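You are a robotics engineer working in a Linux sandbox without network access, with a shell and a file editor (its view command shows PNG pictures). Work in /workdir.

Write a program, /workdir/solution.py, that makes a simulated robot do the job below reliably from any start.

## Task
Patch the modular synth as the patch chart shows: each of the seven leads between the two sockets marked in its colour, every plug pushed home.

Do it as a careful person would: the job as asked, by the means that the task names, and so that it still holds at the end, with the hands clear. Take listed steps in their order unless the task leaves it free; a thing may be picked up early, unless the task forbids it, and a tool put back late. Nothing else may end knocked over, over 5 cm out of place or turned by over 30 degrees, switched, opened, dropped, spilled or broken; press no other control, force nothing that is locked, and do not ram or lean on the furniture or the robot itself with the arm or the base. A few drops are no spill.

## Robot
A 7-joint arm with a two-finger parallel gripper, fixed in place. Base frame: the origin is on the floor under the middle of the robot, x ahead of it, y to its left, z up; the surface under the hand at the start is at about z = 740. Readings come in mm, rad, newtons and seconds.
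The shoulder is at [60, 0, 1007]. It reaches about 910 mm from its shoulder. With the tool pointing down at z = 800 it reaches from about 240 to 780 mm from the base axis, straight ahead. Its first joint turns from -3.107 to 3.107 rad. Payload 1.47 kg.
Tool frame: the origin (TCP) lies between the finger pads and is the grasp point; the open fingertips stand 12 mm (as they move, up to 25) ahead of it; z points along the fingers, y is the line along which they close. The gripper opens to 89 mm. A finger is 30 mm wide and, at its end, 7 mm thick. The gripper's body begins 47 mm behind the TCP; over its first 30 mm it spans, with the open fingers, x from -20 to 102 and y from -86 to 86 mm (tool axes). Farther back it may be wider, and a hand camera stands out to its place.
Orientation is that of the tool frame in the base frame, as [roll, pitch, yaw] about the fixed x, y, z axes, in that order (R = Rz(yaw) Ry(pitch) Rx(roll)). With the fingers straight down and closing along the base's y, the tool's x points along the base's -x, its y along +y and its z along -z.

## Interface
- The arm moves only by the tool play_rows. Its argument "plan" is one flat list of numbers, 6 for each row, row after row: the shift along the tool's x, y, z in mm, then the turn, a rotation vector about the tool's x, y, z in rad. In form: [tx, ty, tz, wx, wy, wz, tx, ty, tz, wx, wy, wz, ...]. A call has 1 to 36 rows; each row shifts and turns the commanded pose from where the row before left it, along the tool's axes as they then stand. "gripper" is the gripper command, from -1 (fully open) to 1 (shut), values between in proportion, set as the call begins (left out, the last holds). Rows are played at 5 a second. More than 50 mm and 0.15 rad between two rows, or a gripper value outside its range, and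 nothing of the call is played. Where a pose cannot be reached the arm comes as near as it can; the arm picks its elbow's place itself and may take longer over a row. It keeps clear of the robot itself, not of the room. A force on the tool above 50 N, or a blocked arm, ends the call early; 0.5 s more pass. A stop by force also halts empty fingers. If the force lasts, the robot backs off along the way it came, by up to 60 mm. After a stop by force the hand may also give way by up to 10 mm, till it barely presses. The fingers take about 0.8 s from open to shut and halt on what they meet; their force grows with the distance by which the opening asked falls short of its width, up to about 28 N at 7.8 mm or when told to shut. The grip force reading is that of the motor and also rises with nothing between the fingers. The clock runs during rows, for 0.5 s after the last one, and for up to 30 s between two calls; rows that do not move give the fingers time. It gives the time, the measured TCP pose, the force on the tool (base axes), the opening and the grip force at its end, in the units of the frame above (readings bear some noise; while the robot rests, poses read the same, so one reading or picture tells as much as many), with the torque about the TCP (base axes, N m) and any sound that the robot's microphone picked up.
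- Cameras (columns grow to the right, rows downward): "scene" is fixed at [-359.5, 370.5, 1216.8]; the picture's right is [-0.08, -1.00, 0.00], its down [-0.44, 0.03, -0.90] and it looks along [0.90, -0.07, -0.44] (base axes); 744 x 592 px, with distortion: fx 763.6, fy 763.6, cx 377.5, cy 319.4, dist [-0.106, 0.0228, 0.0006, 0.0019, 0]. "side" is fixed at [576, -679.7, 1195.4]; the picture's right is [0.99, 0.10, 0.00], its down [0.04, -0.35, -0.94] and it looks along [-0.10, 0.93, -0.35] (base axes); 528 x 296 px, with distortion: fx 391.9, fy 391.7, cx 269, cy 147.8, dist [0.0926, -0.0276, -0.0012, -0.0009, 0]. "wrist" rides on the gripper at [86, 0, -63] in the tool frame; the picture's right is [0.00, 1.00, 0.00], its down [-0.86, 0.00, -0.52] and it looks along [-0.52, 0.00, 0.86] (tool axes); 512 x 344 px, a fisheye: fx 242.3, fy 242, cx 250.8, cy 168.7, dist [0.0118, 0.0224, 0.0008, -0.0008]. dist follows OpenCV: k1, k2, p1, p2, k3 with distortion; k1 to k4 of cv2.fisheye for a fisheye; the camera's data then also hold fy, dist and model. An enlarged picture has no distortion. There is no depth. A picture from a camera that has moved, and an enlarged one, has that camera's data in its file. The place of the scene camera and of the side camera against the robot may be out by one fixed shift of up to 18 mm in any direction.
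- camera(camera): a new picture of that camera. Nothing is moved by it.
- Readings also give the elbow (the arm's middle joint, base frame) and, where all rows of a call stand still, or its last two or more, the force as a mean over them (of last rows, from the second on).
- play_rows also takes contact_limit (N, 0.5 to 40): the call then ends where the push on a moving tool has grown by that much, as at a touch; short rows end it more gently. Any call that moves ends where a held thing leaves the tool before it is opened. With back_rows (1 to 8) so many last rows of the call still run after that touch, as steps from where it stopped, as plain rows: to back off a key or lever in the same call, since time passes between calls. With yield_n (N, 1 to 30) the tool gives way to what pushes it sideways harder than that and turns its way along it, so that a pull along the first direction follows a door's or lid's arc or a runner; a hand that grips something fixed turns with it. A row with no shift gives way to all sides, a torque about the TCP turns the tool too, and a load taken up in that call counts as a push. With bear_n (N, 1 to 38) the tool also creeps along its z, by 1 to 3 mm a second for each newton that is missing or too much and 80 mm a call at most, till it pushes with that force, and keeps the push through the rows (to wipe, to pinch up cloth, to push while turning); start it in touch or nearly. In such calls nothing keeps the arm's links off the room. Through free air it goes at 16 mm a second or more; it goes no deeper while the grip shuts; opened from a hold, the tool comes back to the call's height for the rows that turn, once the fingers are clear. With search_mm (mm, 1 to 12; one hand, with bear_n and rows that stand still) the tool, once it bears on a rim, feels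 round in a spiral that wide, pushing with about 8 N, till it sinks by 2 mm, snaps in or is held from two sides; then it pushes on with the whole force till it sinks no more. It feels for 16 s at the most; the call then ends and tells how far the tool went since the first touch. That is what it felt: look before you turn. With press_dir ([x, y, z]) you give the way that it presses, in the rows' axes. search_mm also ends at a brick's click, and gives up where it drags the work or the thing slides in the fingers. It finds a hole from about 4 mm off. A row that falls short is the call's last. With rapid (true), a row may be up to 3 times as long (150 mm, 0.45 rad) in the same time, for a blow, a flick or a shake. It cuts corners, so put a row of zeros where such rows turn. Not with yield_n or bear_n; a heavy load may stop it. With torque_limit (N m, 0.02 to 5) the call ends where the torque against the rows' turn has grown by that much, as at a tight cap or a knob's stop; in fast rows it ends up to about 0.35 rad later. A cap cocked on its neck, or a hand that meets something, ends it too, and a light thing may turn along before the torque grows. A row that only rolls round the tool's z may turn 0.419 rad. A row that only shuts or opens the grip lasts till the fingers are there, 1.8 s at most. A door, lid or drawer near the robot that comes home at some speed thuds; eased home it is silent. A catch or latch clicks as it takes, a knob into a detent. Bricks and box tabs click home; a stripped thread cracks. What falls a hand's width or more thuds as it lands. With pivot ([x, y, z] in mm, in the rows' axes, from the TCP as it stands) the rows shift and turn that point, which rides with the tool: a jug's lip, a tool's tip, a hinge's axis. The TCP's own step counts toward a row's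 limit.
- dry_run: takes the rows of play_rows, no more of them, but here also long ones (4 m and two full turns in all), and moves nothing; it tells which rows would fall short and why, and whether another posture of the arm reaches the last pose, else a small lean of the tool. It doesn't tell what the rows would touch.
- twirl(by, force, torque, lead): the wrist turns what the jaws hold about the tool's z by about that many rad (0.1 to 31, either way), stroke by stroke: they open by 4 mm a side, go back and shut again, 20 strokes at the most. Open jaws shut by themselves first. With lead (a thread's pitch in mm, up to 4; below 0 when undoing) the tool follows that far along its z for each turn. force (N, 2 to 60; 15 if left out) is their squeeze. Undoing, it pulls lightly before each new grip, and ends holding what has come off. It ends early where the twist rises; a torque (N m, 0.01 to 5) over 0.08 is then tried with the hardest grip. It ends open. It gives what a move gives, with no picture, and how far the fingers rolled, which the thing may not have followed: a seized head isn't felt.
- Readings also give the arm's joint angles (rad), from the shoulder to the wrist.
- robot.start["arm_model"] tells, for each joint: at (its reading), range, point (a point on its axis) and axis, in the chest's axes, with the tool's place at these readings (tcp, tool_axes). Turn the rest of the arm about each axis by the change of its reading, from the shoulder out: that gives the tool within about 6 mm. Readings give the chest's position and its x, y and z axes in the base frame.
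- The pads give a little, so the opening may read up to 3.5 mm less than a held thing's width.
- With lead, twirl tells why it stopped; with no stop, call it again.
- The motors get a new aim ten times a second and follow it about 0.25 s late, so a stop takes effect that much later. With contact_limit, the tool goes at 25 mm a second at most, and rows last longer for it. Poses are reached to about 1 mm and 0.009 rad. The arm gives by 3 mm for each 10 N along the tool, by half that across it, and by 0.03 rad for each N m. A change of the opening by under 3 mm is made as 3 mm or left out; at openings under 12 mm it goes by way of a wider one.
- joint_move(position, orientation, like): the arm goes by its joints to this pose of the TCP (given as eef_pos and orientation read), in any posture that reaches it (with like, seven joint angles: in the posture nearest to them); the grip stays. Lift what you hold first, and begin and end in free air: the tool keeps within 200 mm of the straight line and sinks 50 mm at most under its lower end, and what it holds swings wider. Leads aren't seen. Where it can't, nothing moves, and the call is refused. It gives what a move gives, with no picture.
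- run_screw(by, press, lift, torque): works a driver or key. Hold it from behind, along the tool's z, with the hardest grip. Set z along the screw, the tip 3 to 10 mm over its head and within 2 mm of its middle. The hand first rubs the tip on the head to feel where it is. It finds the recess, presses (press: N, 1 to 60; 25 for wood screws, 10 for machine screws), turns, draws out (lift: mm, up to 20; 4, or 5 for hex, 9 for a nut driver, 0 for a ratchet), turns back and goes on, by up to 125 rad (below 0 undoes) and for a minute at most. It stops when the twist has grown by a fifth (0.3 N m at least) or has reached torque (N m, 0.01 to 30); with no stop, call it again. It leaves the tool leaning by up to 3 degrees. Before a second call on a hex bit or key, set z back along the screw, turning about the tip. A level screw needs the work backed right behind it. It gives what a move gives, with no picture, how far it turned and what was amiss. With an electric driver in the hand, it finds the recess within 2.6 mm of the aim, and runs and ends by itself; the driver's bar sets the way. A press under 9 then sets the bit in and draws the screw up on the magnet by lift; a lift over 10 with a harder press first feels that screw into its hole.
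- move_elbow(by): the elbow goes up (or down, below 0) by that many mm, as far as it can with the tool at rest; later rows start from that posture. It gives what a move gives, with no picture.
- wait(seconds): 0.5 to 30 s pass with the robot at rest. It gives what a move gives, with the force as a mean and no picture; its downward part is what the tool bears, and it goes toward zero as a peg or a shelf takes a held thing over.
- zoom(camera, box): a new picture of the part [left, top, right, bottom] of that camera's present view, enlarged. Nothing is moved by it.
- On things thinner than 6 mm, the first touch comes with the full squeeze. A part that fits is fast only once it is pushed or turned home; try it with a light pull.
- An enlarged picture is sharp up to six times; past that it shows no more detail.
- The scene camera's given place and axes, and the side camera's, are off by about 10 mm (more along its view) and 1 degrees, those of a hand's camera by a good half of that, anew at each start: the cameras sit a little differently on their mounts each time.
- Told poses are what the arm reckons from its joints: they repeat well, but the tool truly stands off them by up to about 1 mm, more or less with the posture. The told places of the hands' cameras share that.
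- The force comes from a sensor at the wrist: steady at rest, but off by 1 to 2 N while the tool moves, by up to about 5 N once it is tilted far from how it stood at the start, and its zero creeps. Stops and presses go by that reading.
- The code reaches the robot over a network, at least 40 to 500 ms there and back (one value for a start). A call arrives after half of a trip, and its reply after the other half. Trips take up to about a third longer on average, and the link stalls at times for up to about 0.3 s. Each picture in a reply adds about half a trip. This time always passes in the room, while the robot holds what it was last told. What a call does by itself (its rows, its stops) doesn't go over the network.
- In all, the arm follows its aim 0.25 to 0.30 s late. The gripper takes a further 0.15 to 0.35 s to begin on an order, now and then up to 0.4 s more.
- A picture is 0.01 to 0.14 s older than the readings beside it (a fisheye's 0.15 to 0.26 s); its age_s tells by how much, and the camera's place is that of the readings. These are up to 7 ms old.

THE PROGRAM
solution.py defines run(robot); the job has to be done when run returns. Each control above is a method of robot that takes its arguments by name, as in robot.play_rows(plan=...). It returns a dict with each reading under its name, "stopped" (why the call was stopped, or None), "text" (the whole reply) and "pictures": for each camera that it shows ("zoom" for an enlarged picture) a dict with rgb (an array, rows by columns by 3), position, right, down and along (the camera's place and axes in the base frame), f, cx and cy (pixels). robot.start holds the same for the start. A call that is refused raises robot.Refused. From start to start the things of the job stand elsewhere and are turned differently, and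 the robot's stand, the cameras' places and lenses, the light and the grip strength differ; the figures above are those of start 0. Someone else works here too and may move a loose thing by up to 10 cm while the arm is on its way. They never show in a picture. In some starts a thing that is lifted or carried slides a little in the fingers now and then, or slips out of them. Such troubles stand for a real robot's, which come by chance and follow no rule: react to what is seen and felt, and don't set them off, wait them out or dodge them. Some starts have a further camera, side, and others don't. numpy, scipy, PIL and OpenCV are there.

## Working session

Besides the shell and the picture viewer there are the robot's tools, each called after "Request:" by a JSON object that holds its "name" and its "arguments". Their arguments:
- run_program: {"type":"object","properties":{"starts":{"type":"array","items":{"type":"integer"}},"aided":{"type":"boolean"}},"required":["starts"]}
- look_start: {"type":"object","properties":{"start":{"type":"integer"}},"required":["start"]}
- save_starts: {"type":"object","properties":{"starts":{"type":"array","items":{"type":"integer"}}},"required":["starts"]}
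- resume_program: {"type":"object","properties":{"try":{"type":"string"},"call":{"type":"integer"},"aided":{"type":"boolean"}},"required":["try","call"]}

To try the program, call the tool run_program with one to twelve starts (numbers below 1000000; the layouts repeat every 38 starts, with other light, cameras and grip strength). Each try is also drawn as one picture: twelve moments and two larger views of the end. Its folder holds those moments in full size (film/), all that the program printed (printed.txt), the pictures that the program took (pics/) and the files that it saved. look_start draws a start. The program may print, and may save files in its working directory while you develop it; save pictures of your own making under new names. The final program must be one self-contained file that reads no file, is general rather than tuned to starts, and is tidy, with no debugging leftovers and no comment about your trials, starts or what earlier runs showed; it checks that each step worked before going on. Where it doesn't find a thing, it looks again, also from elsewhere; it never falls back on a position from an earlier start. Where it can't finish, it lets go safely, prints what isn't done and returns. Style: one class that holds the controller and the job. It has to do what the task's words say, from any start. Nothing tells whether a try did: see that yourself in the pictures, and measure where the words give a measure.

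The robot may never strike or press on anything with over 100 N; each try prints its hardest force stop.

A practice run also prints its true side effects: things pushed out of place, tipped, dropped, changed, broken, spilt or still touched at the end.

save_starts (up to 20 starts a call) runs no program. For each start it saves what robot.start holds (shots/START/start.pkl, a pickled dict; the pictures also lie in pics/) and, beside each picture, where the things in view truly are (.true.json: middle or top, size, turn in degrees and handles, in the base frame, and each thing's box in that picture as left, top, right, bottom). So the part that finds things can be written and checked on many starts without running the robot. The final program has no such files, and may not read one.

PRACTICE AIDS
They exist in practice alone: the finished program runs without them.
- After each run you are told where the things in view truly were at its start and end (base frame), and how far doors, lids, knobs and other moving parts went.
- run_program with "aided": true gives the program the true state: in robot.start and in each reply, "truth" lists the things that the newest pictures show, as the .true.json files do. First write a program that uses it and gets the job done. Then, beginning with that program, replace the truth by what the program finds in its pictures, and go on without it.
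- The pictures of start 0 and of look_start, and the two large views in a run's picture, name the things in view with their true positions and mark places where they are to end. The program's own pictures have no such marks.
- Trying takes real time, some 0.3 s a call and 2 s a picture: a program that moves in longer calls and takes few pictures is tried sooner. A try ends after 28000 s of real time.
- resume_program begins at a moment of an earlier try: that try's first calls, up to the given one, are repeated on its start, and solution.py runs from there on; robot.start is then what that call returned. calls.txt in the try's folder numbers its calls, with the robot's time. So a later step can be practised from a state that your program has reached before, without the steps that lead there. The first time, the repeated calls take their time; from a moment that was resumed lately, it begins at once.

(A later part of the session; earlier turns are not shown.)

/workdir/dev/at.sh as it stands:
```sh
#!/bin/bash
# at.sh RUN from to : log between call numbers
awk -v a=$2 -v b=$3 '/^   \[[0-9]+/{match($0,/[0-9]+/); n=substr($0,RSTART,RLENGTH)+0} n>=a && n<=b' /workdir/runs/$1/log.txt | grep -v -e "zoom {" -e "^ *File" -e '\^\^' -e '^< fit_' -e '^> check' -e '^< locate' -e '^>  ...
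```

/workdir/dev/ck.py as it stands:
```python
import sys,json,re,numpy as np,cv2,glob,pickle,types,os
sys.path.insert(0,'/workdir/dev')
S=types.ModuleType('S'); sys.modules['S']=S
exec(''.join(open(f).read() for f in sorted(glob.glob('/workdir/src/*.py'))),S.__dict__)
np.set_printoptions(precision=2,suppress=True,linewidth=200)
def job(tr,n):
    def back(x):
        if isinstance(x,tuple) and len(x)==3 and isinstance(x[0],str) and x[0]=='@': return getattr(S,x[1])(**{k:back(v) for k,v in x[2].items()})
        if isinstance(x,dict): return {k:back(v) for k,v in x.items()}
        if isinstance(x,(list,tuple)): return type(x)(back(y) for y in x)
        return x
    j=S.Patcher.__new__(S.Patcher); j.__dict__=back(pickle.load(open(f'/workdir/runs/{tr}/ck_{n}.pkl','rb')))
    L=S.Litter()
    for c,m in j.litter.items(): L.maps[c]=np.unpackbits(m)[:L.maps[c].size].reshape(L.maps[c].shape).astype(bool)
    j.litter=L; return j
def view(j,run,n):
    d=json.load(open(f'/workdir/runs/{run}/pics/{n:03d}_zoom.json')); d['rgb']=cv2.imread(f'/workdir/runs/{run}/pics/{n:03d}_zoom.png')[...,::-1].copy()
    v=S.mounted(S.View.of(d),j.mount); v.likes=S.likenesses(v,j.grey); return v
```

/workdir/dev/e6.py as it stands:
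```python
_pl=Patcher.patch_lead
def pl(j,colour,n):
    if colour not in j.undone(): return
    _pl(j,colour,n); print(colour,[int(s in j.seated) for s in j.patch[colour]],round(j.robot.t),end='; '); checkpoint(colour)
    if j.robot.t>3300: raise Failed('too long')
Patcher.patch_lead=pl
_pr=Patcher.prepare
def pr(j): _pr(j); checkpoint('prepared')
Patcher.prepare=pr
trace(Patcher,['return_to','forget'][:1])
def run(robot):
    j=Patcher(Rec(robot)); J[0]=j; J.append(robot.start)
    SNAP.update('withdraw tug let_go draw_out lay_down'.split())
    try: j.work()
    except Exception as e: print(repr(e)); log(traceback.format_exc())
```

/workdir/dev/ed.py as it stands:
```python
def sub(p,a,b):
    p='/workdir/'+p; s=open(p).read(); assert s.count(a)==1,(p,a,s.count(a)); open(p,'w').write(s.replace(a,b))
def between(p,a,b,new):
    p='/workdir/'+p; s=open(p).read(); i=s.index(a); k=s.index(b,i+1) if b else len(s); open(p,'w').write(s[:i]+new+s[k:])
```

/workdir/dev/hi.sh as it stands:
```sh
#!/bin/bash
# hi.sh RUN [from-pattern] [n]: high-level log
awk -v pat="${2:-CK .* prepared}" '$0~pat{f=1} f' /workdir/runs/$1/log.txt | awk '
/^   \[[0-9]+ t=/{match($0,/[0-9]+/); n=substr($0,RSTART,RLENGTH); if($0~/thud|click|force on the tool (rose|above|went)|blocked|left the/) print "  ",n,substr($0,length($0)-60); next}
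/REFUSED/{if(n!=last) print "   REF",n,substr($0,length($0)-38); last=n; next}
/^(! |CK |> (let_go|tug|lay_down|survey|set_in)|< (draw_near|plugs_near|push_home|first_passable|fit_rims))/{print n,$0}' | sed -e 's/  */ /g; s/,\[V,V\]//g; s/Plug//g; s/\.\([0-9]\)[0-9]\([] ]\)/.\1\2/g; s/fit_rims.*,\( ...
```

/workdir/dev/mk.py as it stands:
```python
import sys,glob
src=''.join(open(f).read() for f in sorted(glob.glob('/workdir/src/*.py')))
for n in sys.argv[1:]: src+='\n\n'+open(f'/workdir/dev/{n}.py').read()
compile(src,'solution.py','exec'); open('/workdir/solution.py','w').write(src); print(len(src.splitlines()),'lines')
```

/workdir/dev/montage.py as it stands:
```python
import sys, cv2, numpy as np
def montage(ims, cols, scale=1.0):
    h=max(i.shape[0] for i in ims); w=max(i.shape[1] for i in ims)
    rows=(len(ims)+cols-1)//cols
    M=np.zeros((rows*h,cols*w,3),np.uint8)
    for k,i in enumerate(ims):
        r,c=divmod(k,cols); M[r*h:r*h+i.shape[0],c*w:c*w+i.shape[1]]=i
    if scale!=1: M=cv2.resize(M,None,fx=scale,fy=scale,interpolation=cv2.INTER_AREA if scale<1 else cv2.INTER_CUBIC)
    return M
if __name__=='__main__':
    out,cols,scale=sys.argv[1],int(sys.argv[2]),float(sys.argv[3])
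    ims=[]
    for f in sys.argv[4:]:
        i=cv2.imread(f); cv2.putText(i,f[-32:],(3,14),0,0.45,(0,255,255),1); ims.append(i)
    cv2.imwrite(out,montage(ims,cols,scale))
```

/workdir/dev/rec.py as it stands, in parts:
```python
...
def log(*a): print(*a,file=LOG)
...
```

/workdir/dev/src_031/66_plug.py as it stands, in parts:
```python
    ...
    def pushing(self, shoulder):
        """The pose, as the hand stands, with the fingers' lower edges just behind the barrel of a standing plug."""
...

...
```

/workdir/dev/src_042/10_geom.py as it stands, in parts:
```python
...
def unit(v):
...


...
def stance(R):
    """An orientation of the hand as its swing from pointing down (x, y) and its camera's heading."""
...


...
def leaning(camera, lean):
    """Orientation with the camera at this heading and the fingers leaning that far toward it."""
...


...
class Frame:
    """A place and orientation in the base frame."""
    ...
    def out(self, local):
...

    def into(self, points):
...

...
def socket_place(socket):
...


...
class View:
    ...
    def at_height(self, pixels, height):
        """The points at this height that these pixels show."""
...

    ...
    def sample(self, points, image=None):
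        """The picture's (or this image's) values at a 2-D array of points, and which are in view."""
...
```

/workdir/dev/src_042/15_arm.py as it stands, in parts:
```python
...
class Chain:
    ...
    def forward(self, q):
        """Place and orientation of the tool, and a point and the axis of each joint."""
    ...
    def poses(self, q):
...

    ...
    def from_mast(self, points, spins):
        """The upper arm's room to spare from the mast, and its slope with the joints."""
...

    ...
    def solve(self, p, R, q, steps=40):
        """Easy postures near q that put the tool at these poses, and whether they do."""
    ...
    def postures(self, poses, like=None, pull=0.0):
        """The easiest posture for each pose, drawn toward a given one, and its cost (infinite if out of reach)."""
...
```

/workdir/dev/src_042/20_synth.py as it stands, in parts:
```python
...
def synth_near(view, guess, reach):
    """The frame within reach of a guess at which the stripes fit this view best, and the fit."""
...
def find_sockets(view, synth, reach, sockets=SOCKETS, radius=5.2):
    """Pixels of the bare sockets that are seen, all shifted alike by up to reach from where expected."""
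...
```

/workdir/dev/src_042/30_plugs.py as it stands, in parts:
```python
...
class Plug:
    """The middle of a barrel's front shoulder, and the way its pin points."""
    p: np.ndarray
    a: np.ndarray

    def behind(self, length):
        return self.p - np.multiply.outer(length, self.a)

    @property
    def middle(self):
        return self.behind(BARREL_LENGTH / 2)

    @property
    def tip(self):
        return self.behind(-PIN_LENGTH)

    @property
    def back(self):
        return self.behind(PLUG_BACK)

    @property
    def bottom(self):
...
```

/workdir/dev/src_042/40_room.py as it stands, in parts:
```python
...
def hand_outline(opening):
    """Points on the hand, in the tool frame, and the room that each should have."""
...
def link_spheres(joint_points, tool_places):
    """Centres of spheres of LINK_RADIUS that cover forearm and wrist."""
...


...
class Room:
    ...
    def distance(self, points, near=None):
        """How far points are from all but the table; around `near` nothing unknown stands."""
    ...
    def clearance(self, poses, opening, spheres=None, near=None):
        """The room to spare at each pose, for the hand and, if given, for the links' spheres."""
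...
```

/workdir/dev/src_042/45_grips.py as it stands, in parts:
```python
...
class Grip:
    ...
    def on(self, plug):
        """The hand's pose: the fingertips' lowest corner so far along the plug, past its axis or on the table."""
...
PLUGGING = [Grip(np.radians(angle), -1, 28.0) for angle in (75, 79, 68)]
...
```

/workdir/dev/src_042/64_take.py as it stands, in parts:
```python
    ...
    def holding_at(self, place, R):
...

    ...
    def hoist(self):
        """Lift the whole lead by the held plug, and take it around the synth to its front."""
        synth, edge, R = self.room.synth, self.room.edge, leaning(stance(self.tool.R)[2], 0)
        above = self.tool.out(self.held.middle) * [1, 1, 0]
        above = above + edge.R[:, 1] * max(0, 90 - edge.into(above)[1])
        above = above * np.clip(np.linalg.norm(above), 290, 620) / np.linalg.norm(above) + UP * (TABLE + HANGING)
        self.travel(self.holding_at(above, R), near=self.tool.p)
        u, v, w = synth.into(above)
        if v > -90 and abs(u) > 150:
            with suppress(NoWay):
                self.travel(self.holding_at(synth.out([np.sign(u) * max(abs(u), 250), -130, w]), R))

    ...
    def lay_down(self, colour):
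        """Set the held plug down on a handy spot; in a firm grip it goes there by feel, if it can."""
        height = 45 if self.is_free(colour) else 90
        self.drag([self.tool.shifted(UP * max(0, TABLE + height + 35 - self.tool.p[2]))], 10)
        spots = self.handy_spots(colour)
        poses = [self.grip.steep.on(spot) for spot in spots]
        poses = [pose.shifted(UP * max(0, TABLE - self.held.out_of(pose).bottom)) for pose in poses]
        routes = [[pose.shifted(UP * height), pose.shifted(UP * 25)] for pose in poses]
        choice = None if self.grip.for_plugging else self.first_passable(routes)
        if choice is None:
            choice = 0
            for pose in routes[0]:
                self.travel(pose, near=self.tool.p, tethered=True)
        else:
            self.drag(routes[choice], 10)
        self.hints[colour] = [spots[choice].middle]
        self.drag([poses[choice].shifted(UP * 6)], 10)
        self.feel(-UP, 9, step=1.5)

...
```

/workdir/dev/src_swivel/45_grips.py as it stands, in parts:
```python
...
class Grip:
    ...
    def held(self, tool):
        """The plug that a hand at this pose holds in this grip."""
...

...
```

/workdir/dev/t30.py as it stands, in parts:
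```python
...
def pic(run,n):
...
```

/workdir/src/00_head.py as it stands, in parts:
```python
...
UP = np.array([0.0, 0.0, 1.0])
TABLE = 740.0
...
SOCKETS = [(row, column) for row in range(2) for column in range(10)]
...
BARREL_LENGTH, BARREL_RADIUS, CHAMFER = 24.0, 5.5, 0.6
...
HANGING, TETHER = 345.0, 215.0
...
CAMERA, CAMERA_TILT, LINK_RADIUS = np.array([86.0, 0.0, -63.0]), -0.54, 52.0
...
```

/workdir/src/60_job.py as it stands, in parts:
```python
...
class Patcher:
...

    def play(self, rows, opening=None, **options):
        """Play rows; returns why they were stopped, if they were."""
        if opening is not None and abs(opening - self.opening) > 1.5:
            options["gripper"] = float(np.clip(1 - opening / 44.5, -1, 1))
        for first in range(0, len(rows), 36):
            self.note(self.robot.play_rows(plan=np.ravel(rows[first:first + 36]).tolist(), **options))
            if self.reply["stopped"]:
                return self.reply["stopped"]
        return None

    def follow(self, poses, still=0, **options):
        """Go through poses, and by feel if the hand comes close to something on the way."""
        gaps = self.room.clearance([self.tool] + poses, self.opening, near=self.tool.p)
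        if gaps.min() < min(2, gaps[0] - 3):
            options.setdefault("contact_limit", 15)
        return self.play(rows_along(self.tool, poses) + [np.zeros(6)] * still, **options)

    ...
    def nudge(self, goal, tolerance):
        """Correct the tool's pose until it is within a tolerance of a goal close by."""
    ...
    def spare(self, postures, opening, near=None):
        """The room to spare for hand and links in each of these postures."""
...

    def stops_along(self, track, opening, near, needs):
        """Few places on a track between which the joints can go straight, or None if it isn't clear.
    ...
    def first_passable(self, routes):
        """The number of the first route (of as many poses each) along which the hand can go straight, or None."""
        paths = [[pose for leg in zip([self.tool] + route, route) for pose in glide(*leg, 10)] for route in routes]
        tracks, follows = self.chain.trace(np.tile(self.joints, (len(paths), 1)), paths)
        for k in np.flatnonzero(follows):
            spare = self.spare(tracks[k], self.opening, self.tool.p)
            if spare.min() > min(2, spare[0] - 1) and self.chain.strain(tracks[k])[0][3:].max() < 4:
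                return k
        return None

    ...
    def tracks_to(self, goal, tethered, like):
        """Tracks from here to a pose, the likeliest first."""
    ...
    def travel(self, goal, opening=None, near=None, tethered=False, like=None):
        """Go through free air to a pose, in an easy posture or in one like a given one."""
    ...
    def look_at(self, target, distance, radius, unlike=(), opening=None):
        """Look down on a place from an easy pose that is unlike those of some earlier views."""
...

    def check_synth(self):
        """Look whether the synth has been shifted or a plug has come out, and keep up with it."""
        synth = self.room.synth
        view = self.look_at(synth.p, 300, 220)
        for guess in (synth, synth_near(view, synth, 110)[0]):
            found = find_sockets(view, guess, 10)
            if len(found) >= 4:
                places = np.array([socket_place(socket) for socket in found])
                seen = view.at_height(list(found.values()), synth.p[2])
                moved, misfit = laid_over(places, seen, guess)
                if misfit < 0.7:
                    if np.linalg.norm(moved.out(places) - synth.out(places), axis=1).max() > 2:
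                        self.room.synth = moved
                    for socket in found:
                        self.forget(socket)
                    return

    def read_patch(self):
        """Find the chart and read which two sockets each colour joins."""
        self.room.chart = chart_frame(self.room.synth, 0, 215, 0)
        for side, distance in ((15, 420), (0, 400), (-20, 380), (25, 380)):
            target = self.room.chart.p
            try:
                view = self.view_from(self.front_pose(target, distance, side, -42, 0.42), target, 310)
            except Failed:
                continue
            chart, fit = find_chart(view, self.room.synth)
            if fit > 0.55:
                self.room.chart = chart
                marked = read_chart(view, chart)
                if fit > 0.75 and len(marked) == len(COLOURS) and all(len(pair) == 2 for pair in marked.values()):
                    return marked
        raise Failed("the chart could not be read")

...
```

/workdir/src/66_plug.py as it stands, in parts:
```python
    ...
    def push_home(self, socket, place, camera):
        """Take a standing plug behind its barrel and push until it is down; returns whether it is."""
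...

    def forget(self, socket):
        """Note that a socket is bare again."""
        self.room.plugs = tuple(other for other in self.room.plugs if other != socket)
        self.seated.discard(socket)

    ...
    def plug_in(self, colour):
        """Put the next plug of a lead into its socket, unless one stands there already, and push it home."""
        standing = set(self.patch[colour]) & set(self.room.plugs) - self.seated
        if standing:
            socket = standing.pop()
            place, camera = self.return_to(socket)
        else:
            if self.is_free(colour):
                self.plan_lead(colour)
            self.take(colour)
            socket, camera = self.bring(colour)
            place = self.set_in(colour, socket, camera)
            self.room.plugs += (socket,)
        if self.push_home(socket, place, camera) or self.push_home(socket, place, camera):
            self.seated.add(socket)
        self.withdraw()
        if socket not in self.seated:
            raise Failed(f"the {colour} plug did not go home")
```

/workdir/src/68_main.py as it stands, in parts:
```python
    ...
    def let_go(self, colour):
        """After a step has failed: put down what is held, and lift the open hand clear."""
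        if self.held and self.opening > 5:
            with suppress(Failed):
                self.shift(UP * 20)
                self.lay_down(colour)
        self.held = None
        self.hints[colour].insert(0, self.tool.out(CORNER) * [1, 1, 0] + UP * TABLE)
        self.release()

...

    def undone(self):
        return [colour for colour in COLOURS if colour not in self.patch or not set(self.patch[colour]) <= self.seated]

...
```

View /tmp/m101.png

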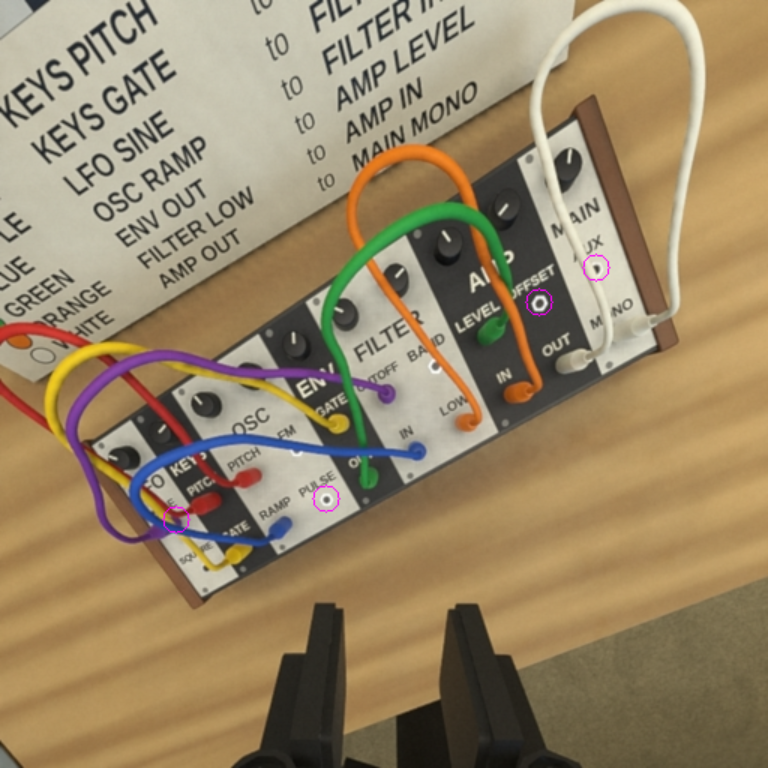

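```bash
cd /workdir; for r in runs/043_*; do echo $r $(stat -c %y $r/log.txt | cut -c12-19); done; stat -c %y solution.py; sed -n '/^def laid_over/,/^def /p' src/20_synth.py; dev/hi.sh 043_start24 'CK .* green' 120
```

```text
runs/043_start15 04:44:43
runs/043_start16 04:52:15
runs/043_start17 05:51:58
runs/043_start24 05:15:42
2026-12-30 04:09:20.085249556 +0000
def laid_over(places, seen, guess):
    """The upright frame near a guess that puts places where they were seen, and its misfit."""
    def frame_of(x):
        return upright(*(guess.p + [x[0], x[1], 0]), bearing_of(guess.R[:, 0]) + x[2] / 100)

    x = optimize.least_squares(lambda x: np.r_[(frame_of(x).out(places) - seen).ravel(), 0.1 * x[2]],
                               np.zeros(3), loss="soft_l1", f_scale=0.5).x
    return frame_of(x), np.median(np.linalg.norm(frame_of(x).out(places) - seen, axis=1))


def find_edge(view, synth):
 CK 467 green
476 < plugs_near [[([353.6 18.8 745.2],[-0.4 -0.8 0. ])],[([391.9 -1.5 745.1],[-0.4 -0.8 0. ])]]
478 < draw_near [([391.9 -1.5 745.1],[-0.4 -0.8 0. ]),Grip(105,1,4,0)]
486 < first_passable 3
489 > lay_down blue
491 < first_passable 0
508 < plugs_near [[([295.2 202.0 745.2],[-0.2 -0.9 -0. ])]]
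512 < draw_near [([295.2 202.0 745.2],[-0.2 -0.9 -0. ]),Grip(75,-1,28,0)]
   rims 1.0
521 ! hoist Failed: there is no clear way
521 ! lay_out Failed: there is no clear way
521 ! bring Failed: there is no clear way
521 ! plug_in Failed: there is no clear way
521 > let_go blue
525 > lay_down blue
544 < plugs_near [[([314.8 139.4 744.9],[ 0.0 -0.9 -0.1])],[([348.5 38.0 745.1],[-0.2 -0.9 -0.0])]]
546 < draw_near [([348.5 38.0 745.1],[-0.2 -0.9 -0.0]),Grip(75,-1,28,0)]
   rims 0.9
570 > set_in blue [0,5] 0.55
   rims 1.9 1.8 1.6
588 < push_home True
599 < plugs_near [[([440.8 -17.8 745.5],[ 0.3 -0.9 0.0])]]
599 > tug blue [429.4 16.3 744.7]
624 < plugs_near [[([446.4 6.8 745. ],[ 0.1 -0.9 -0. ])],[([445.2 41.8 745.6],[ 0.0 1. -0.0])]]
624 > tug blue [442.4 42.6 745.0]
649 < plugs_near [[([349.5 -71.0 744.9],[-0.9 -0.1 -0. ])]]
651 < draw_near [([349.5 -71.0 744.9],[-0.9 -0.1 -0. ]),Grip(89,1,27,0)]
660 > lay_down blue
661 < first_passable 0
673 < plugs_near [[([ 371.1 -116.7 745.5],[-0.7 -0.6 0. ])]]
675 < draw_near [([ 371.1 -116.7 745.5],[-0.7 -0.6 0. ]),Grip(89,1,27,0)]
684 > lay_down blue
685 < first_passable 0
692 ! take Failed: the blue plug could not be taken
692 ! plug_in Failed: the blue plug could not be taken
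692 > let_go blue
705 < plugs_near [[([ 351.8 -148.2 745.2],[-0.8 -0.4 0. ])]]
707 < draw_near [([ 351.8 -148.2 745.2],[-0.8 -0.4 0. ]),Grip(79,-1,28,-8)]
   rims 1.0
724 > set_in blue [0,2] 0.54
   rims 1.8 1.7 1.5
747 < push_home True
749 CK 750 blue
757 < plugs_near [[([ 430.4 -301.6 745.0],[0.4 0.9 0. ])],[([ 396.9 -296.4 745.7],[-0.1 0.9 0.0])]]
760 < draw_near [([ 430.4 -301.6 745.0],[0.4 0.9 0. ]),Grip(79,-1,28,0)]
766 ! grasp Failed: the fingers met something beside the orange plug
766 ! take Failed: the fingers met something beside the orange plug
766 ! plug_in Failed: the fingers met something beside the orange plug
766 > let_go orange
781 < plugs_near [[([ 430.4 -301.7 744.9],[ 0.4 0.9 -0. ])],[([ 395.6 -296.5 745.4],[-0.1 0.9 0.0])]]
783 < draw_near [([ 430.4 -301.7 744.9],[ 0.4 0.9 -0. ]),Grip(75,1,20,0)]
792 > lay_down orange
793 < first_passable 0
805 < plugs_near [[([ 476.8 -295.9 744.9],[0.7 0.6 0. ])],[([ 407.2 -273.5 745.4],[-0.2 0.9 0.0])]]
808 < draw_near [([ 476.8 -295.9 744.9],[0.7 0.6 0. ]),Grip(75,-1,28,0)]
   rims 0.8
834 > set_in orange [0,6] 0.89
   rims 1.7 1.6 1.5
853 < push_home True
863 < plugs_near [[([361. 7.7 749.1],[-0.6 0.4 -0.6 ])]]
865 < draw_near [([361. 7.7 749.1],[-0.6 0.4 -0.6 ]),Grip(75,-1,28,15)]
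   rims 1.5
 REF 877 ng [-1. -0.1 -0. 2.9 -1.4 -0.6 -0.3]
881 > set_in orange [0,7] 0.54
   rims 1.4 1.7 1.6
902 < push_home True
904 CK 905 orange
915 < plugs_near [[([346.9 171.7 745.4],[ 0.3 -0.9 0.0])],[([353.3 210.7 745.3],[-0.0 1. 0. ])]]
917 < draw_near [([346.9 171.7 745.4],[ 0.3 -0.9 0.0]),Grip(75,-1,28,8)]
923 ! grasp Failed: the fingers met something beside the white plug
923 ! take Failed: the fingers met something beside the white plug
923 ! plug_in Failed: the fingers met something beside the white plug
923 > let_go white
938 < plugs_near [[([346.7 173.8 745.7],[ 0.3 -0.9 0.0])],[([355.1 181.7 745.4],[ 0.0 -1. 0.0])]]
940 < draw_near [([355.1 181.7 745.4],[ 0.0 -1. 0.0]),Grip(75,-1,28,-8)]
948 ! close_on Failed: the fingers did not close on the white plug's barrel
948 ! grasp Failed: the fingers did not close on the white plug's barrel
948 ! take Failed: the fingers did not close on the white plug's barrel
948 ! plug_in Failed: the fingers did not close on the white plug's barrel
948 > let_go white
963 < plugs_near [[([347.5 171.5 745.0],[ 0.3 -0.9 -0. ])],[([359.3 178.7 745.2],[ 0.0 -1. 0. ])]]
966 < draw_near [([359.3 178.7 745.2],[ 0.0 -1. 0. ]),Grip(75,1,27,-8)]
974 ! close_on Failed: the fingers did not close on the white plug's barrel
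974 ! grasp Failed: the fingers did not close on the white plug's barrel
974 ! take Failed: the fingers did not close on the white plug's barrel
974 ! plug_in Failed: the fingers did not close on the white plug's barrel
974 > let_go white
989 < plugs_near [[([347.1 171.4 745.2],[ 0.3 -0.9 -0. ])],[([357.6 178.5 745.1],[ 0.0 -1. -0.0])]]
991 < draw_near [([357.6 178.5 745.1],[ 0.0 -1. -0.0]),Grip(75,-1,28,-8)]
999 ! close_on Failed: the fingers did not close on the white plug's barrel
999 ! grasp Failed: the fingers did not close on the white plug's barrel
999 ! take Failed: the fingers did not close on the white plug's barrel
999 ! plug_in Failed: the fingers did not close on the white plug's barrel
999 > let_go white
1014 < plugs_near [[([347.4 172.3 745.3],[ 0.3 -0.9 0.0])],[([358.5 179.3 745.3],[ 0.0 -1. 0.0])]]
1014 > tug white [336.1 206.5 745.1]
1041 < plugs_near [[([346.9 172.8 745.0],[ 0.3 -0.9 0. ])],[([358.5 179.0 745.0],[ 0.0 -1. 0. ])]]
1041 > tug white [335.7 206.9 744.9]
1067 < plugs_near [[([368.8 131.8 745.0],[ 0.6 -0.7 0. ])],[([321.8 114. 745.2],[-0.0 -1. -0.0])]]
1070 < draw_near [([321.8 114. 745.2],[-0.0 -1. -0.0]),Grip(75,-1,28,0)]
   rims 0.7
1093 > set_in white [0,8] 0.37
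   rims 1.2 1.5 1.6
1116 < push_home True
1128 < plugs_near [[([365.7 -47.3 748.4],[-0.8 0.0 -0.5])]]
1130 < draw_near [([365.7 -47.3 748.4],[-0.8 0.0 -0.5]),Grip(75,-1,28,-35)]
   rims 1.2
1145 > set_in white [0,9] 0.02
   rims 1.9 1.9 1.5
1163 < push_home True
1165 CK 1166 white
1190 < push_home False
1204 < push_home False
1206 ! plug_in Failed: the purple plug did not go home
1206 > let_go purple
1231 < push_home False
1247 < push_home True
1250 CK 1251 purple
1267 < push_home True
1269 CK 1270 green
```

```bash
cd /workdir; dev/at.sh 043_start24 518 526 | cut -c1-170; dev/at.sh 043_start24 946 948 | cut -c1-170;  dev/at.sh 043_start24 973 974| cut -c1-170; dev/at.sh 043_start24 1174 1204 | cut -c1-150; ls runs/043_start24 | grep "^n_" | tr '\n' ' '
```

```text
 [518] r 8 {lim: 3.0} p=[299.6 220.4 767.8] F=[-0.3 1.5 0.8] w=21.9 STOP8
 [519] r 1 p=[299.9 220.5 768.9] F=[-0.5 1.5 0.9] w=21.9 
> close_on blue Plug([295.2 201.61 745.65],[-0.2 -0.98 0.04]) F([299.24 221.74 769.45]) Grip(75,-1,28,0)
 [520] r 2 {g: 1.0} p=[299.9 220.5 768.9] F=[-0.3 1.6 0.8] w=10.9 
> bring blue
 [521] r 2 {lim: 10} p=[300.3 227.0 822.6] F=[-0.4 1.3 0.4] w=10.9 
< check_held True held Plug([-14.95 0.43 28.98],[-0.97 0. 0.26])
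> entry Plug([-14.95 0.43 28.98],[-0.97 0. 0.26]) [0,2] -0.45
< entry [2.28,-0.32,[ 0.2 -0.2 -0. 2.5 0.1 1.2 0.4]..[ 1.2 0.6 -0.2 2.9 1.3 -1.3 0.4]]
> lay_out [302.78 -42.68 739.98] [470.82 51.82 792.98] M
> hoist
! hoist Failed: there is no clear way
! lay_out Failed: there is no clear way
! bring Failed: there is no clear way
! plug_in Failed: there is no clear way
> let_go blue
 [525] r 1 p=[300.8 227.1 842.1] F=[-0.6 1.3 0.3] w=10.9 
> lay_down blue
 [526] r 1 {lim: 10} p=[300.7 227.0 842.3] F=[-0.5 1.3 0.6] w=10.9 
> handy_spots blue
< handy_spots [Plug([307.92 140.02 745.48],[-0.17 -0.98 0. ]),Plug([308.46 120.03 745.48],[-0.5 -0.87 0. ]),Plug([306.86 180.01 745.48],[-0.17 -0.98 0
 [946] r 8 {lim: 3.0} p=[359.5 199.8 771.8] F=[-0.1 1.9 1.7] w=21.9 STOP8
 [947] r 1 p=[359.3 199.9 772.9] F=[0.0 1.9 1.0] w=21.9 
> close_on white Plug([355.52 180.02 746.11],[ 0.05 -1. 0.02]) F([357.83 200.51 771.62]) Grip(75,-1,28,-8)
 [948] r 2 {g: 1.0} p=[360.0 200.6 774.8] F=[-0.3 2.2 5.4] w=0.0 
! close_on Failed: the fingers did not close on the white plug's barrel
! grasp Failed: the fingers did not close on the white plug's barrel
 [973] r 1 p=[359.9 198.8 773.3] F=[-0.2 1.9 1.2] w=21.9 
> close_on white Plug([359.04 178.96 746.23],[ 0.08 -1. 0. ]) F([360.84 198.43 771.55]) Grip(75,1,27,-8)
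 [974] r 2 {g: 1.0} p=[360.5 199.9 774.9] F=[-0.5 1.9 5.4] w=0.0 
! close_on Failed: the fingers did not close on the white plug's barrel
! grasp Failed: the fingers did not close on the white plug's barrel
 [1174] jm p=[455.6 -65.0 857.4] F=[1.0 1.9 5.2] w=25.7 
 [1175] r 4 {g: 0.6} p=[454.6 -64.9 857.4] F=[1.1 1.4 5.1] w=14.5 
 [1176] r 2 {lim: 6} p=[488.8 -59.7 848.3] F=[-0.7 0.1 5.8] w=14.5 STOP2
< return_to [[511.33 -52.46 792.98],0.20]
> push_home [1,5] [511.33 -52.46 792.98] 0.20
> take_by_neck [511.33 -52.46 792.98] 0.20 26.00
 [1177] r 3 {g: 0.42} p=[488.8 -59.2 848.6] F=[-0.7 1.1 5.7] w=26.4 
 [1178] r 3 p=[498.4 -54.6 846.1] F=[-4.5 1.1 8.1] w=24.0 
 [1179] r 3 p=[498.5 -55.3 846.0] F=[-4.2 3.2 10.4] w=23.6 
 [1180] r 3 p=[499.6 -56.0 845.3] F=[-4.6 3.7 9.5] w=23.1 
 [1181] r 2 {g: 1.0} p=[498.7 -56.6 845.0] F=[-5.3 2.9 10.4] w=6.0 
 [1182] r 6 {bear: 14.54} p=[498.9 -56.5 844.8] F=[-4.7 2.9 12.5] w=6.0 
 [1183] r 6 {bear: 22.54} p=[499.3 -56.4 844.3] F=[-5.7 2.7 21.5] w=5.6 
 [1184] r 6 {bear: 30.54} p=[500.4 -56.1 843.4] F=[-6.2 2.6 29.8] w=5.6 
 [1185] r 6 {bear: 38.54} p=[501.0 -55.9 841.2] F=[-5.3 2.7 36.3] w=6.5 
 [1186] r 8 {bear: 38.54} p=[501.0 -55.8 840.9] F=[-5.0 2.8 39.4] w=6.5 
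 [1187] r 3 p=[501.1 -55.8 841.2] F=[-3.6 3.1 27.0] w=6.5 
 [1188] r 3 p=[500.8 -56.0 842.2] F=[-2.1 3.8 16.5] w=6.0 
 [1189] r 3 p=[500.4 -56.1 842.5] F=[-2.0 3.8 12.7] w=6.0 
 [1190] r 3 {g: 0.42} p=[498.6 -55.9 843.4] F=[0.1 2.3 6.6] w=25.7 
< push_home False
> push_home [1,5] [511.33 -52.46 792.98] 0.20
> take_by_neck [511.33 -52.46 792.98] 0.20 18.00
 [1191] r 3 {g: 0.6} p=[499.1 -56.1 842.9] F=[-0.3 0.0 6.8] w=15.6 
 [1192] r 3 p=[500.3 -57.4 842.7] F=[-1.0 2.1 7.9] w=15.1 
 [1193] r 3 p=[499.9 -57.6 844.5] F=[-0.1 2.1 4.8] w=15.6 
 [1194] r 3 p=[499.3 -56.7 845.5] F=[0.5 1.6 4.5] w=15.6 
 [1195] r 2 {g: 1.0} p=[499.2 -56.3 845.5] F=[0.2 3.7 4.3] w=5.6 
 [1196] r 6 {bear: 14.21} p=[499.5 -56.3 844.7] F=[-1.2 3.9 13.9] w=5.6 
 [1197] r 6 {bear: 22.21} p=[499.6 -56.2 844.2] F=[-2.4 3.5 22.6] w=5.6 
 [1198] r 6 {bear: 30.21} p=[499.7 -55.9 843.9] F=[-2.2 2.5 29.0] w=6.0 
 [1199] r 6 {bear: 38.21} p=[499.9 -55.5 843.5] F=[-3.3 1.9 37.4] w=6.0 
 [1200] r 8 {bear: 38.21} p=[500.1 -55.3 843.4] F=[-2.4 2.7 39.9] w=6.0 
 [1201] r 3 p=[500.3 -55.5 843.9] F=[-0.4 3.0 22.4] w=6.0 
 [1202] r 3 p=[500.1 -55.5 844.1] F=[0.7 3.5 12.0] w=5.6 
 [1203] r 3 p=[499.7 -55.6 844.4] F=[1.0 3.7 7.5] w=5.6 
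 [1204] r 3 {g: 0.6} p=[499.3 -57.2 843.7] F=[-0.1 2.5 6.1] w=17.7 
< push_home False
> withdraw
n_0523_f_bring.jpg n_0524_w_bring.jpg n_0767_f_grasp.jpg n_0768_w_grasp.jpg n_0924_f_grasp.jpg n_0925_w_grasp.jpg n_0949_f_grasp.jpg n_0950_w_grasp.jpg n_0975_f_grasp.jpg n_0976_w_grasp.jpg n_1000_f_grasp.jpg n_1001_w_grasp.jpg 
```

```bash
cd /workdir; r=runs/043_start24; python3 dev/montage.py /tmp/m102.png 3 0.75 $r/n_0924_f_grasp.jpg $r/n_0925_w_grasp.jpg $r/n_0949_f_grasp.jpg $r/n_0950_w_grasp.jpg $r/n_0976_w_grasp.jpg $r/n_0523_f_bring.jpg
```

```text
(no output)
```

View /tmp/m102.png

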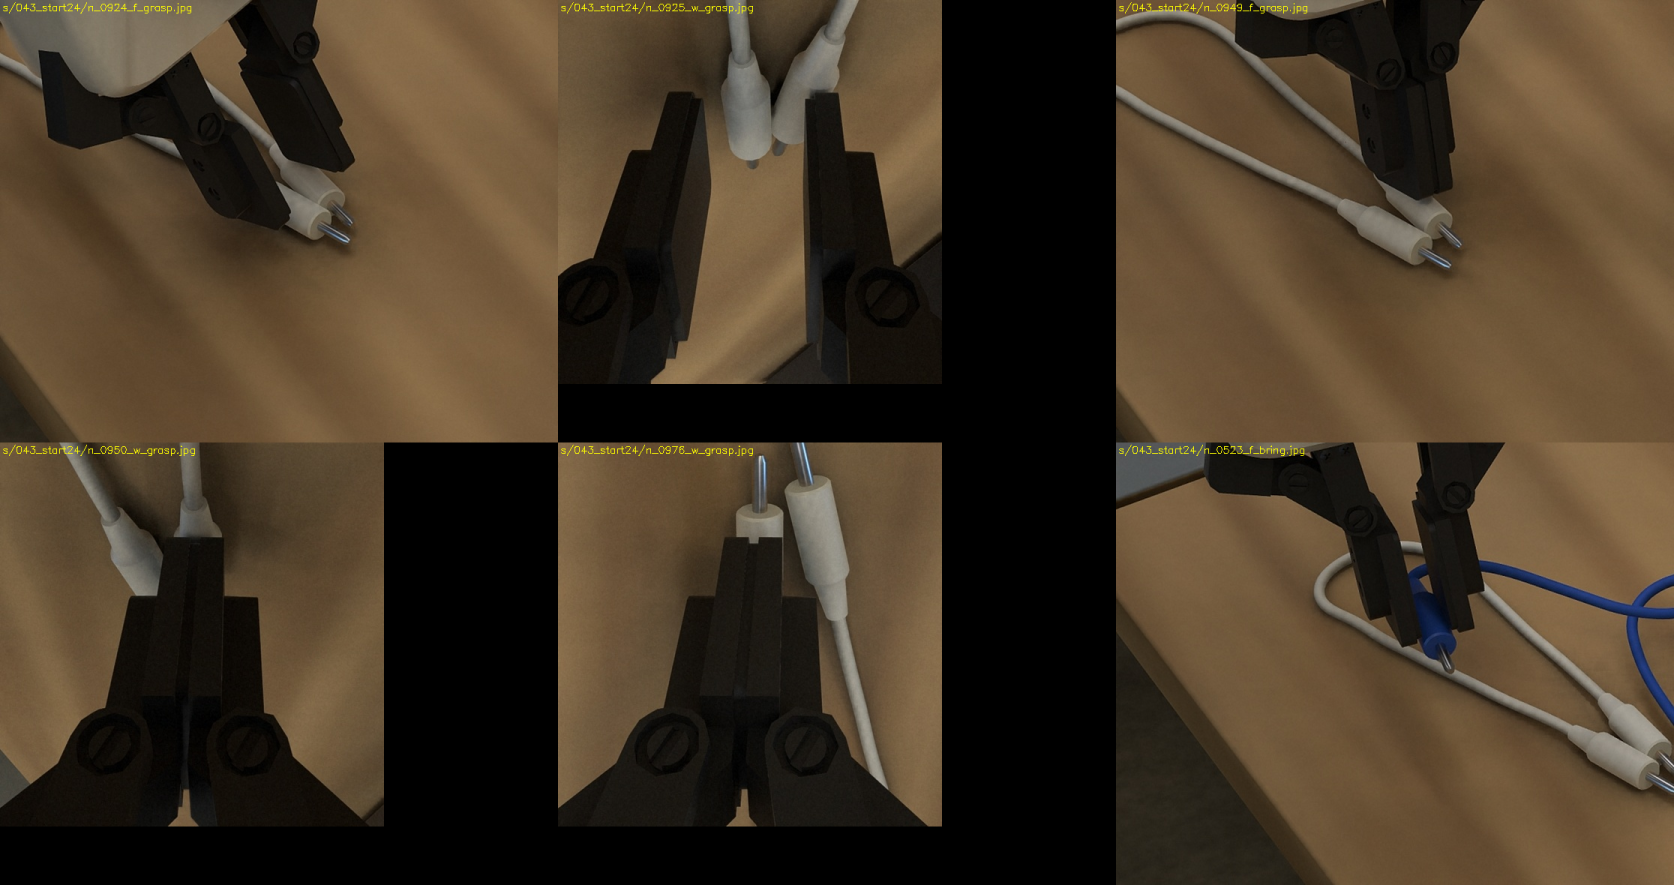

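```bash
cd /workdir; python3 - <<'E'
import re,numpy as np
L=open('runs/043_start17/log.txt').read().split('\n'); ctx=''
for l in L:
    if l.startswith('> ') and l.split()[1] in('tug','release','let_go','check_synth','locate','grasp','push_home','take'): ctx=l[:40]
    m=re.match(r'   \[(\d+) t=.*?\] (\w+) \d+ (.*?) p=(\[.*?\]) F=(\[.*?\]) w=([\d.]+)',l)
    if m and int(m[1])>793:
        F=np.array(eval(m[5]))
        if np.linalg.norm(F)>7: print(m[1],ctx,m[2],m[3],m[4],F,m[6])
E
cd dev; cat > t34.py <<'E'
from ck import *
from S import *
j=job('043_start24',467)
l=[x for x in open('/workdir/runs/043_start24/log.txt') if x.startswith('   [521 ')][0]; print(l)
q=np.array(eval(re.search(r'q=(\[.*?\])',l)[1])); j.joints=q; j.tool=j.chain.poses(q[None])[0]; j.opening=10.9
j.held=Plug(np.array([-14.95,0.43,28.98]),unit([-0.97,0,0.26]))
R=leaning(stance(j.tool.R)[2],0); above=j.tool.out(j.held.middle)*[1,1,0]; print(above,j.room.edge.into(above))
above = above + j.room.edge.R[:, 1] * max(0, 90 - j.room.edge.into(above)[1])
above = above * np.clip(np.linalg.norm(above), 290, 620) / np.linalg.norm(above) + UP * (TABLE + HANGING)
goal=j.holding_at(above,R); print(goal.p)
last,c=j.chain.postures([goal],q,0.08); print(last,c,j.spare(last,11), j.chain.from_mast(*j.chain.forward(last)[2:])[0])
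for t in j.tracks_to(goal,False,None): print(j.spare(t,11,j.tool.p).min().round(1), j.stops_along(t,11,j.tool.p,(0,-np.inf)),end=' ')
E
python3 t34.py; grep -A3 "^> hoist" /workdir/runs/043_start24/log.txt | grep -B1 -A2 "^!" | head
```

```text
823 > release play_rows  [418.2, 413.8, 890.4] [  2.3  -5.6 -14.4] 22.4
1006 > tug purple [411.08 400.83 825.77] play_rows {'gripper': 1.0} [453.1, 385.8, 845.1] [ 1.6 -8.3  2.1] 5.3
1303 > tug purple [411.42 385.05 784.  ] play_rows  [398.8, 400.4, 847.5] [ 0.5 -0.4  9.5] 22.8
1304 > tug purple [411.42 385.05 784.  ] play_rows  [397.6, 400.0, 843.6] [ 1.2 -0.5 12. ] 23.1
1362 > release play_rows  [423.1, 281.8, 957.1] [  5.2   5.5 -11.5] 23.1
   [521 t=848.9] play_rows 2 {'contact_limit': 10} p=[300.3, 227.0, 822.6] F=[-0.4, 1.3, 0.4] w=10.9 q=[0.8, -0.0, -0.0, 2.5, -0.2, 0.9, -0.4]   

[310.51 207.66   0.  ] [-243.78   72.21 -740.  ]
[ 328.63  211.24 1110.87]
[[ 0.67 -0.45 -0.    2.06 -0.    1.53 -0.68]] [0.1] [142.31] [124.31]
9.1 [39, 48] 9.1 [18, 24] 9.1 [39, 48] -33.4 None 9.1 [39, 48] 9.1 [39, 48] -10.2 None 9.1 [36, 48] 9.1 [33, 48] -2.3 None 9.1 [30, 48] 9.1 [30, 48] 2.6 [9, 42, 48] > hoist
! hoist Failed: there is no clear way
! lay_out Failed: there is no clear way
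! bring Failed: there is no clear way
--
> hoist
```

```bash
cd /workdir/dev; cat >> t34.py <<'E'
print()
P=Plug(np.array([295.2,201.61,745.65]),unit([-0.2,-0.98,0.04])); R0=PLUGGING[0].on(P).R
j.tool=Frame(np.array([300.3,227,822.6]),R0); q=j.chain.solve(j.tool.p[None],R0[None],q[None],3)[0][0]; j.joints=q; print(q)
R=leaning(stance(j.tool.R)[2],0); above=j.tool.out(j.held.middle)*[1,1,0]
above = above + j.room.edge.R[:, 1] * max(0, 90 - j.room.edge.into(above)[1])
above = above * np.clip(np.linalg.norm(above), 290, 620) / np.linalg.norm(above) + UP * (TABLE + HANGING)
goal=j.holding_at(above,R); print(goal.p, j.room.synth.into(j.tool.p))
for t in j.tracks_to(goal,False,None): s=j.spare(t,11,j.tool.p); print(s[:14].round(0), s.argmin(), j.stops_along(t,11,j.tool.p,(0,-np.inf)))
pl,f,pts,sp=j.chain.forward(q[None]); print(j.room.clearance([j.tool],11,None,j.tool.p), j.room.distance(link_spheres(pts,pl),j.tool.p)-52, j.chain.from_mast(pts,sp)[0])
o=j.tool.out(hand_outline(11)[0]); d=j.room.distance(o,j.tool.p); print(d.min(), j.room.synth.into(o[d.argmin()]))
E
python3 t34.py | tail -18
```

```text
9.1 [39, 48] 9.1 [18, 24] 9.1 [39, 48] -33.4 None 9.1 [39, 48] 9.1 [39, 48] -10.2 None 9.1 [36, 48] 9.1 [33, 48] -2.3 None 9.1 [30, 48] 9.1 [30, 48] 2.6 [9, 42, 48] 
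[ 0.82 -0.03  0.02  2.51 -0.18  0.91 -0.41]
[ 328.44  220.44 1110.87] [-263.25 -190.76   29.62]
[ 0.  0.  1.  1.  1.  1.  2.  2.  2.  6. 12. 13. 16. 22.] 0 [15, 48]
[  0.   1.   2.   3.   4.  14.  22.  25.  38.  51.  65.  78.  91. 104.] 0 [9, 24]
[ 0.  0.  1.  1.  1.  1.  2.  2.  2.  6. 12. 13. 16. 22.] 0 [15, 48]
[  0.  -6. -11. -17. -23. -29. -34. -32. -37. -33. -29. -27. -18.  -9.] 8 None
[ 0.  1.  1.  1.  1.  2.  3. 11. 12. 19. 22. 22. 27. 33.] 0 [6, 48]
[ 0.  1.  1.  1.  1.  2.  3. 11. 12. 19. 22. 22. 27. 33.] 0 [6, 48]
[  0.  -4.  -8. -12. -15. -11.  -8. -10.  -2.   6.  14.  22.  30.  37.] 4 None
[ 0.  1.  1.  1.  1.  2.  3. 12. 12. 20. 22. 28. 37. 46.] 0 [6, 39, 48]
[ 0.  1.  1.  1.  1.  2.  3. 12. 12. 20. 22. 28. 37. 46.] 0 [6, 39, 48]
[ 0. -2. -5. -7. -7. -3.  3.  4. 14. 24. 35. 45. 55. 55.] 4 None
[ 0.  1.  1.  1.  1.  2.  5. 12. 13. 21. 22. 31. 40. 49.] 0 [6, 39, 48]
[ 0.  1.  1.  1.  1.  2.  5. 12. 13. 21. 22. 31. 40. 49.] 0 [6, 39, 48]
[ 0. -1. -3. -4. -5.  2.  7.  8. 19. 30. 42. 53. 64. 69.] 4 None
[0.29] [[120.68  86.38 154.32 117.13  52.53  95.76]] [129.31]
7.2942642118666186 [-392.71 -177.01   74.36]
```

```bash
cd /workdir; grep -n "self.tool.p)" src/6*.py | grep -i "near\|spare"; cat > /tmp/p8.py <<'E'
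import sys; sys.path.insert(0,'/workdir/dev')
from ed import *
sub('src/60_job.py','''    def play(self, rows, opening=None, **options):''','''    @property
    def here(self):
        """The middle of the hand, between its fingers and its camera."""
        return self.tool.out(CAMERA / 2)

    def play(self, rows, opening=None, **options):''')
sub('src/60_job.py','self.opening, near=self.tool.p)','self.opening, near=self.here)')
sub('src/60_job.py','self.spare(tracks[k], self.opening, self.tool.p)','self.spare(tracks[k], self.opening, self.here)')
sub('src/64_take.py','self.travel(self.holding_at(above, R), near=self.tool.p)','self.travel(self.holding_at(above, R), near=self.here)')
sub('src/64_take.py','self.travel(pose, near=self.tool.p, tethered=True)','self.travel(pose, near=self.here, tethered=True)')
between('src/60_job.py','    def check_synth(self):','    def read_patch(self):','''    def check_synth(self, unlike=()):
        """Look whether the synth has been shifted, and keep up with it; returns the view."""
        synth, bare = self.room.synth, set(SOCKETS) - set(self.room.plugs)
        view = self.look_at(synth.p, 300, 220, unlike)
        for guess in (synth, synth_near(view, synth, 110)[0]):
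            found = find_sockets(view, guess, 10, bare)
            if len(found) >= 3:
                places = np.array([socket_place(socket) for socket in found])
                moved, misfit = laid_over(places, view.at_height(list(found.values()), synth.p[2]), guess)
                if misfit < (0.7 if len(found) > 3 else 0.4):
                    if np.linalg.norm(moved.out(places) - synth.out(places), axis=1).max() > 2:
                        self.room.synth = moved
                    break
        return view

''')
sub('src/66_plug.py','''    def forget(self, socket):''','''    def is_home(self, place, camera):
        """Whether the fingers find a plug's neck at a height where its barrel would be if it stood proud."""
        self.nudge(pushing(place - 1.5 * UP, camera), 0.8)
        wide = self.opening
        self.play([np.zeros(6)] * 2, opening=0)
        neck = 5 < self.opening < 8.7
        self.play([np.zeros(6)] * 3, opening=wide)
        return neck

    def forget(self, socket):''')
sub('src/66_plug.py','''        if self.push_home(socket, place, camera) or self.push_home(socket, place, camera):
            self.seated.add(socket)
''','''        if any(self.push_home(socket, place, camera) or self.is_home(place, camera) for _ in range(2)):
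            self.seated.add(socket)
''')
sub('src/68_main.py','''                with suppress(Failed):
                    self.check_synth()
                if not self.undone():''','''                with suppress(Failed):
                    self.inspect()
                if not self.undone():''')
sub('src/68_main.py','''    def undone(self):''','''    def inspect(self):
        """Look the patch over: a plug has come out if its socket is plainly bare from two sides."""
        views, out = [], set(self.room.plugs)
        while out and len(views) < 2:
            views.append(self.check_synth(views))
            out &= plainly_bare(views[-1], self.room.synth, self.patch)
        for socket in out:
            self.forget(socket)

    def undone(self):''')
sub('src/20_synth.py','''def laid_over(''','''def plainly_bare(view, synth, patch):
    """The sockets of a patch that are seen right in their places, with nothing of their lead's colour over them."""
    found, bare = find_sockets(view, synth, 3), set()
    for colour, sockets in patch.items():
        for socket in set(sockets) & set(found):
            place = synth.out(socket_place(socket))
            barrel = view.sample(place + np.linspace(4, BARREL_LENGTH, 6)[None, :, None] * UP, view.likes[colour])[0]
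            if np.linalg.norm(view.at_height(found[socket], place[2]) - place) < 2 and (
                    colour == "white" or barrel.mean() < 0.3):
                bare.add(socket)
    return bare


def laid_over(''')
E
python3 /tmp/p8.py; sed -n '/^def likenesses/,/^def /p' src/*.py; cd dev; cat > t35.py <<'E'
from ck import *
from S import *
from t30 import pic
# bare-socket check on every check_synth / park view
tot=hit=0
for run in sorted(os.path.basename(r) for r in glob.glob('/workdir/runs/04[023]_*')):
    cks=sorted(int(x.split('_')[-1][:-4]) for x in glob.glob(f'/workdir/runs/{run}/ck_*.pkl'))
    L=open(f'/workdir/runs/{run}/log.txt').read().split('\n'); ck=None; want=False; out=[]
    for l in L:
        if l.startswith('CK '): ck=int(l.split()[1]); plugs=set(job(run,ck).room.plugs); fresh=True
        if l.startswith('> push_home'): fresh=False
        if l.startswith('> check_synth'): want=True
        m=re.match(r"   \[(\d+)\] zoom \{'camera': 'wrist'",l)
        if m and want:
            want=False
            if ck and fresh and not (run=='043_start17' and int(m[1])>800):
                j=job(run,ck); v=view(j,run,pic(run,int(m[1]))); b=plainly_bare(v,j.room.synth,j.patch)
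                al={s for p in j.patch.values() for s in p}
                out.append(f'{len(b-plugs)}/{len(al-plugs)}'+(f' FALSE{b&plugs}' if b&plugs else ''))
    print(run,out)
E
python3 t35.py
```

```text
src/60_job.py:64:        gaps = self.room.clearance([self.tool] + poses, self.opening, near=self.tool.p)
src/60_job.py:125:            spare = self.spare(tracks[k], self.opening, self.tool.p)
src/64_take.py:101:        self.travel(self.holding_at(above, R), near=self.tool.p)
def likenesses(view, grey):
    """For each lead and pixel, 1 if it has the lead's colour, and 0 if another explains it better."""
    seen = tint((cv2.GaussianBlur(view.rgb.astype(np.float32), (0, 0), 0.7) + 2) / grey) - tint(WOOD)
    square = np.einsum("ijk,ijk->ij", seen, seen)
    shares, distances = [], []
    for way in tint([*COLOURS.values(), CHEEK, BLACK]) - tint(WOOD):
        shares.append(seen @ way / (way @ way))
        nearest = np.clip(shares[-1], 0.55, 1.25)
        distances.append(np.sqrt(np.abs(square + (way @ way) * nearest * (nearest - 2 * shares[-1]))))
    likes = {}
    for k, colour in enumerate(COLOURS):
        margin = np.min(distances[:k] + distances[k + 1:], 0) - distances[k]
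        likes[colour] = np.clip(2.5 * shares[k] - 0.7, 0, 1) * np.clip(0.6 + margin / 0.03, 0, 1)
    return likes


def plug_scores(view, colour, places, ways):
040_start1 []
040_start10 []
040_start11 []
040_start2 []
040_start5 []
040_start6 []
040_start7 []
040_start9 []
042_start12 ['10/10', '9/10']
042_start13 []
042_start16 ['2/2', '2/2', '1/2', '1/2', '1/2', '2/2']
042_start21 ['0/6']
042_start24 ['4/4']
042_start9 []
043_start15 ['0/0', '0/0']
043_start16 ['3/10', '4/4', '0/0', '0/0']
043_start17 ['0/0']
043_start24 ['4/6', '4/6', '4/4', '2/2', '2/2', '2/2', '2/2', '0/0', '0/0']
```

```bash
cd /workdir; sed -i 's/j.robot.t>3300/j.robot.t>2600/' dev/e6.py; sed -i "s/\['return_to','forget'\]\[:1\]/['return_to','is_home','inspect']/" dev/e6.py; python3 dev/mk.py rec e6
```

```text
2242 lines
```

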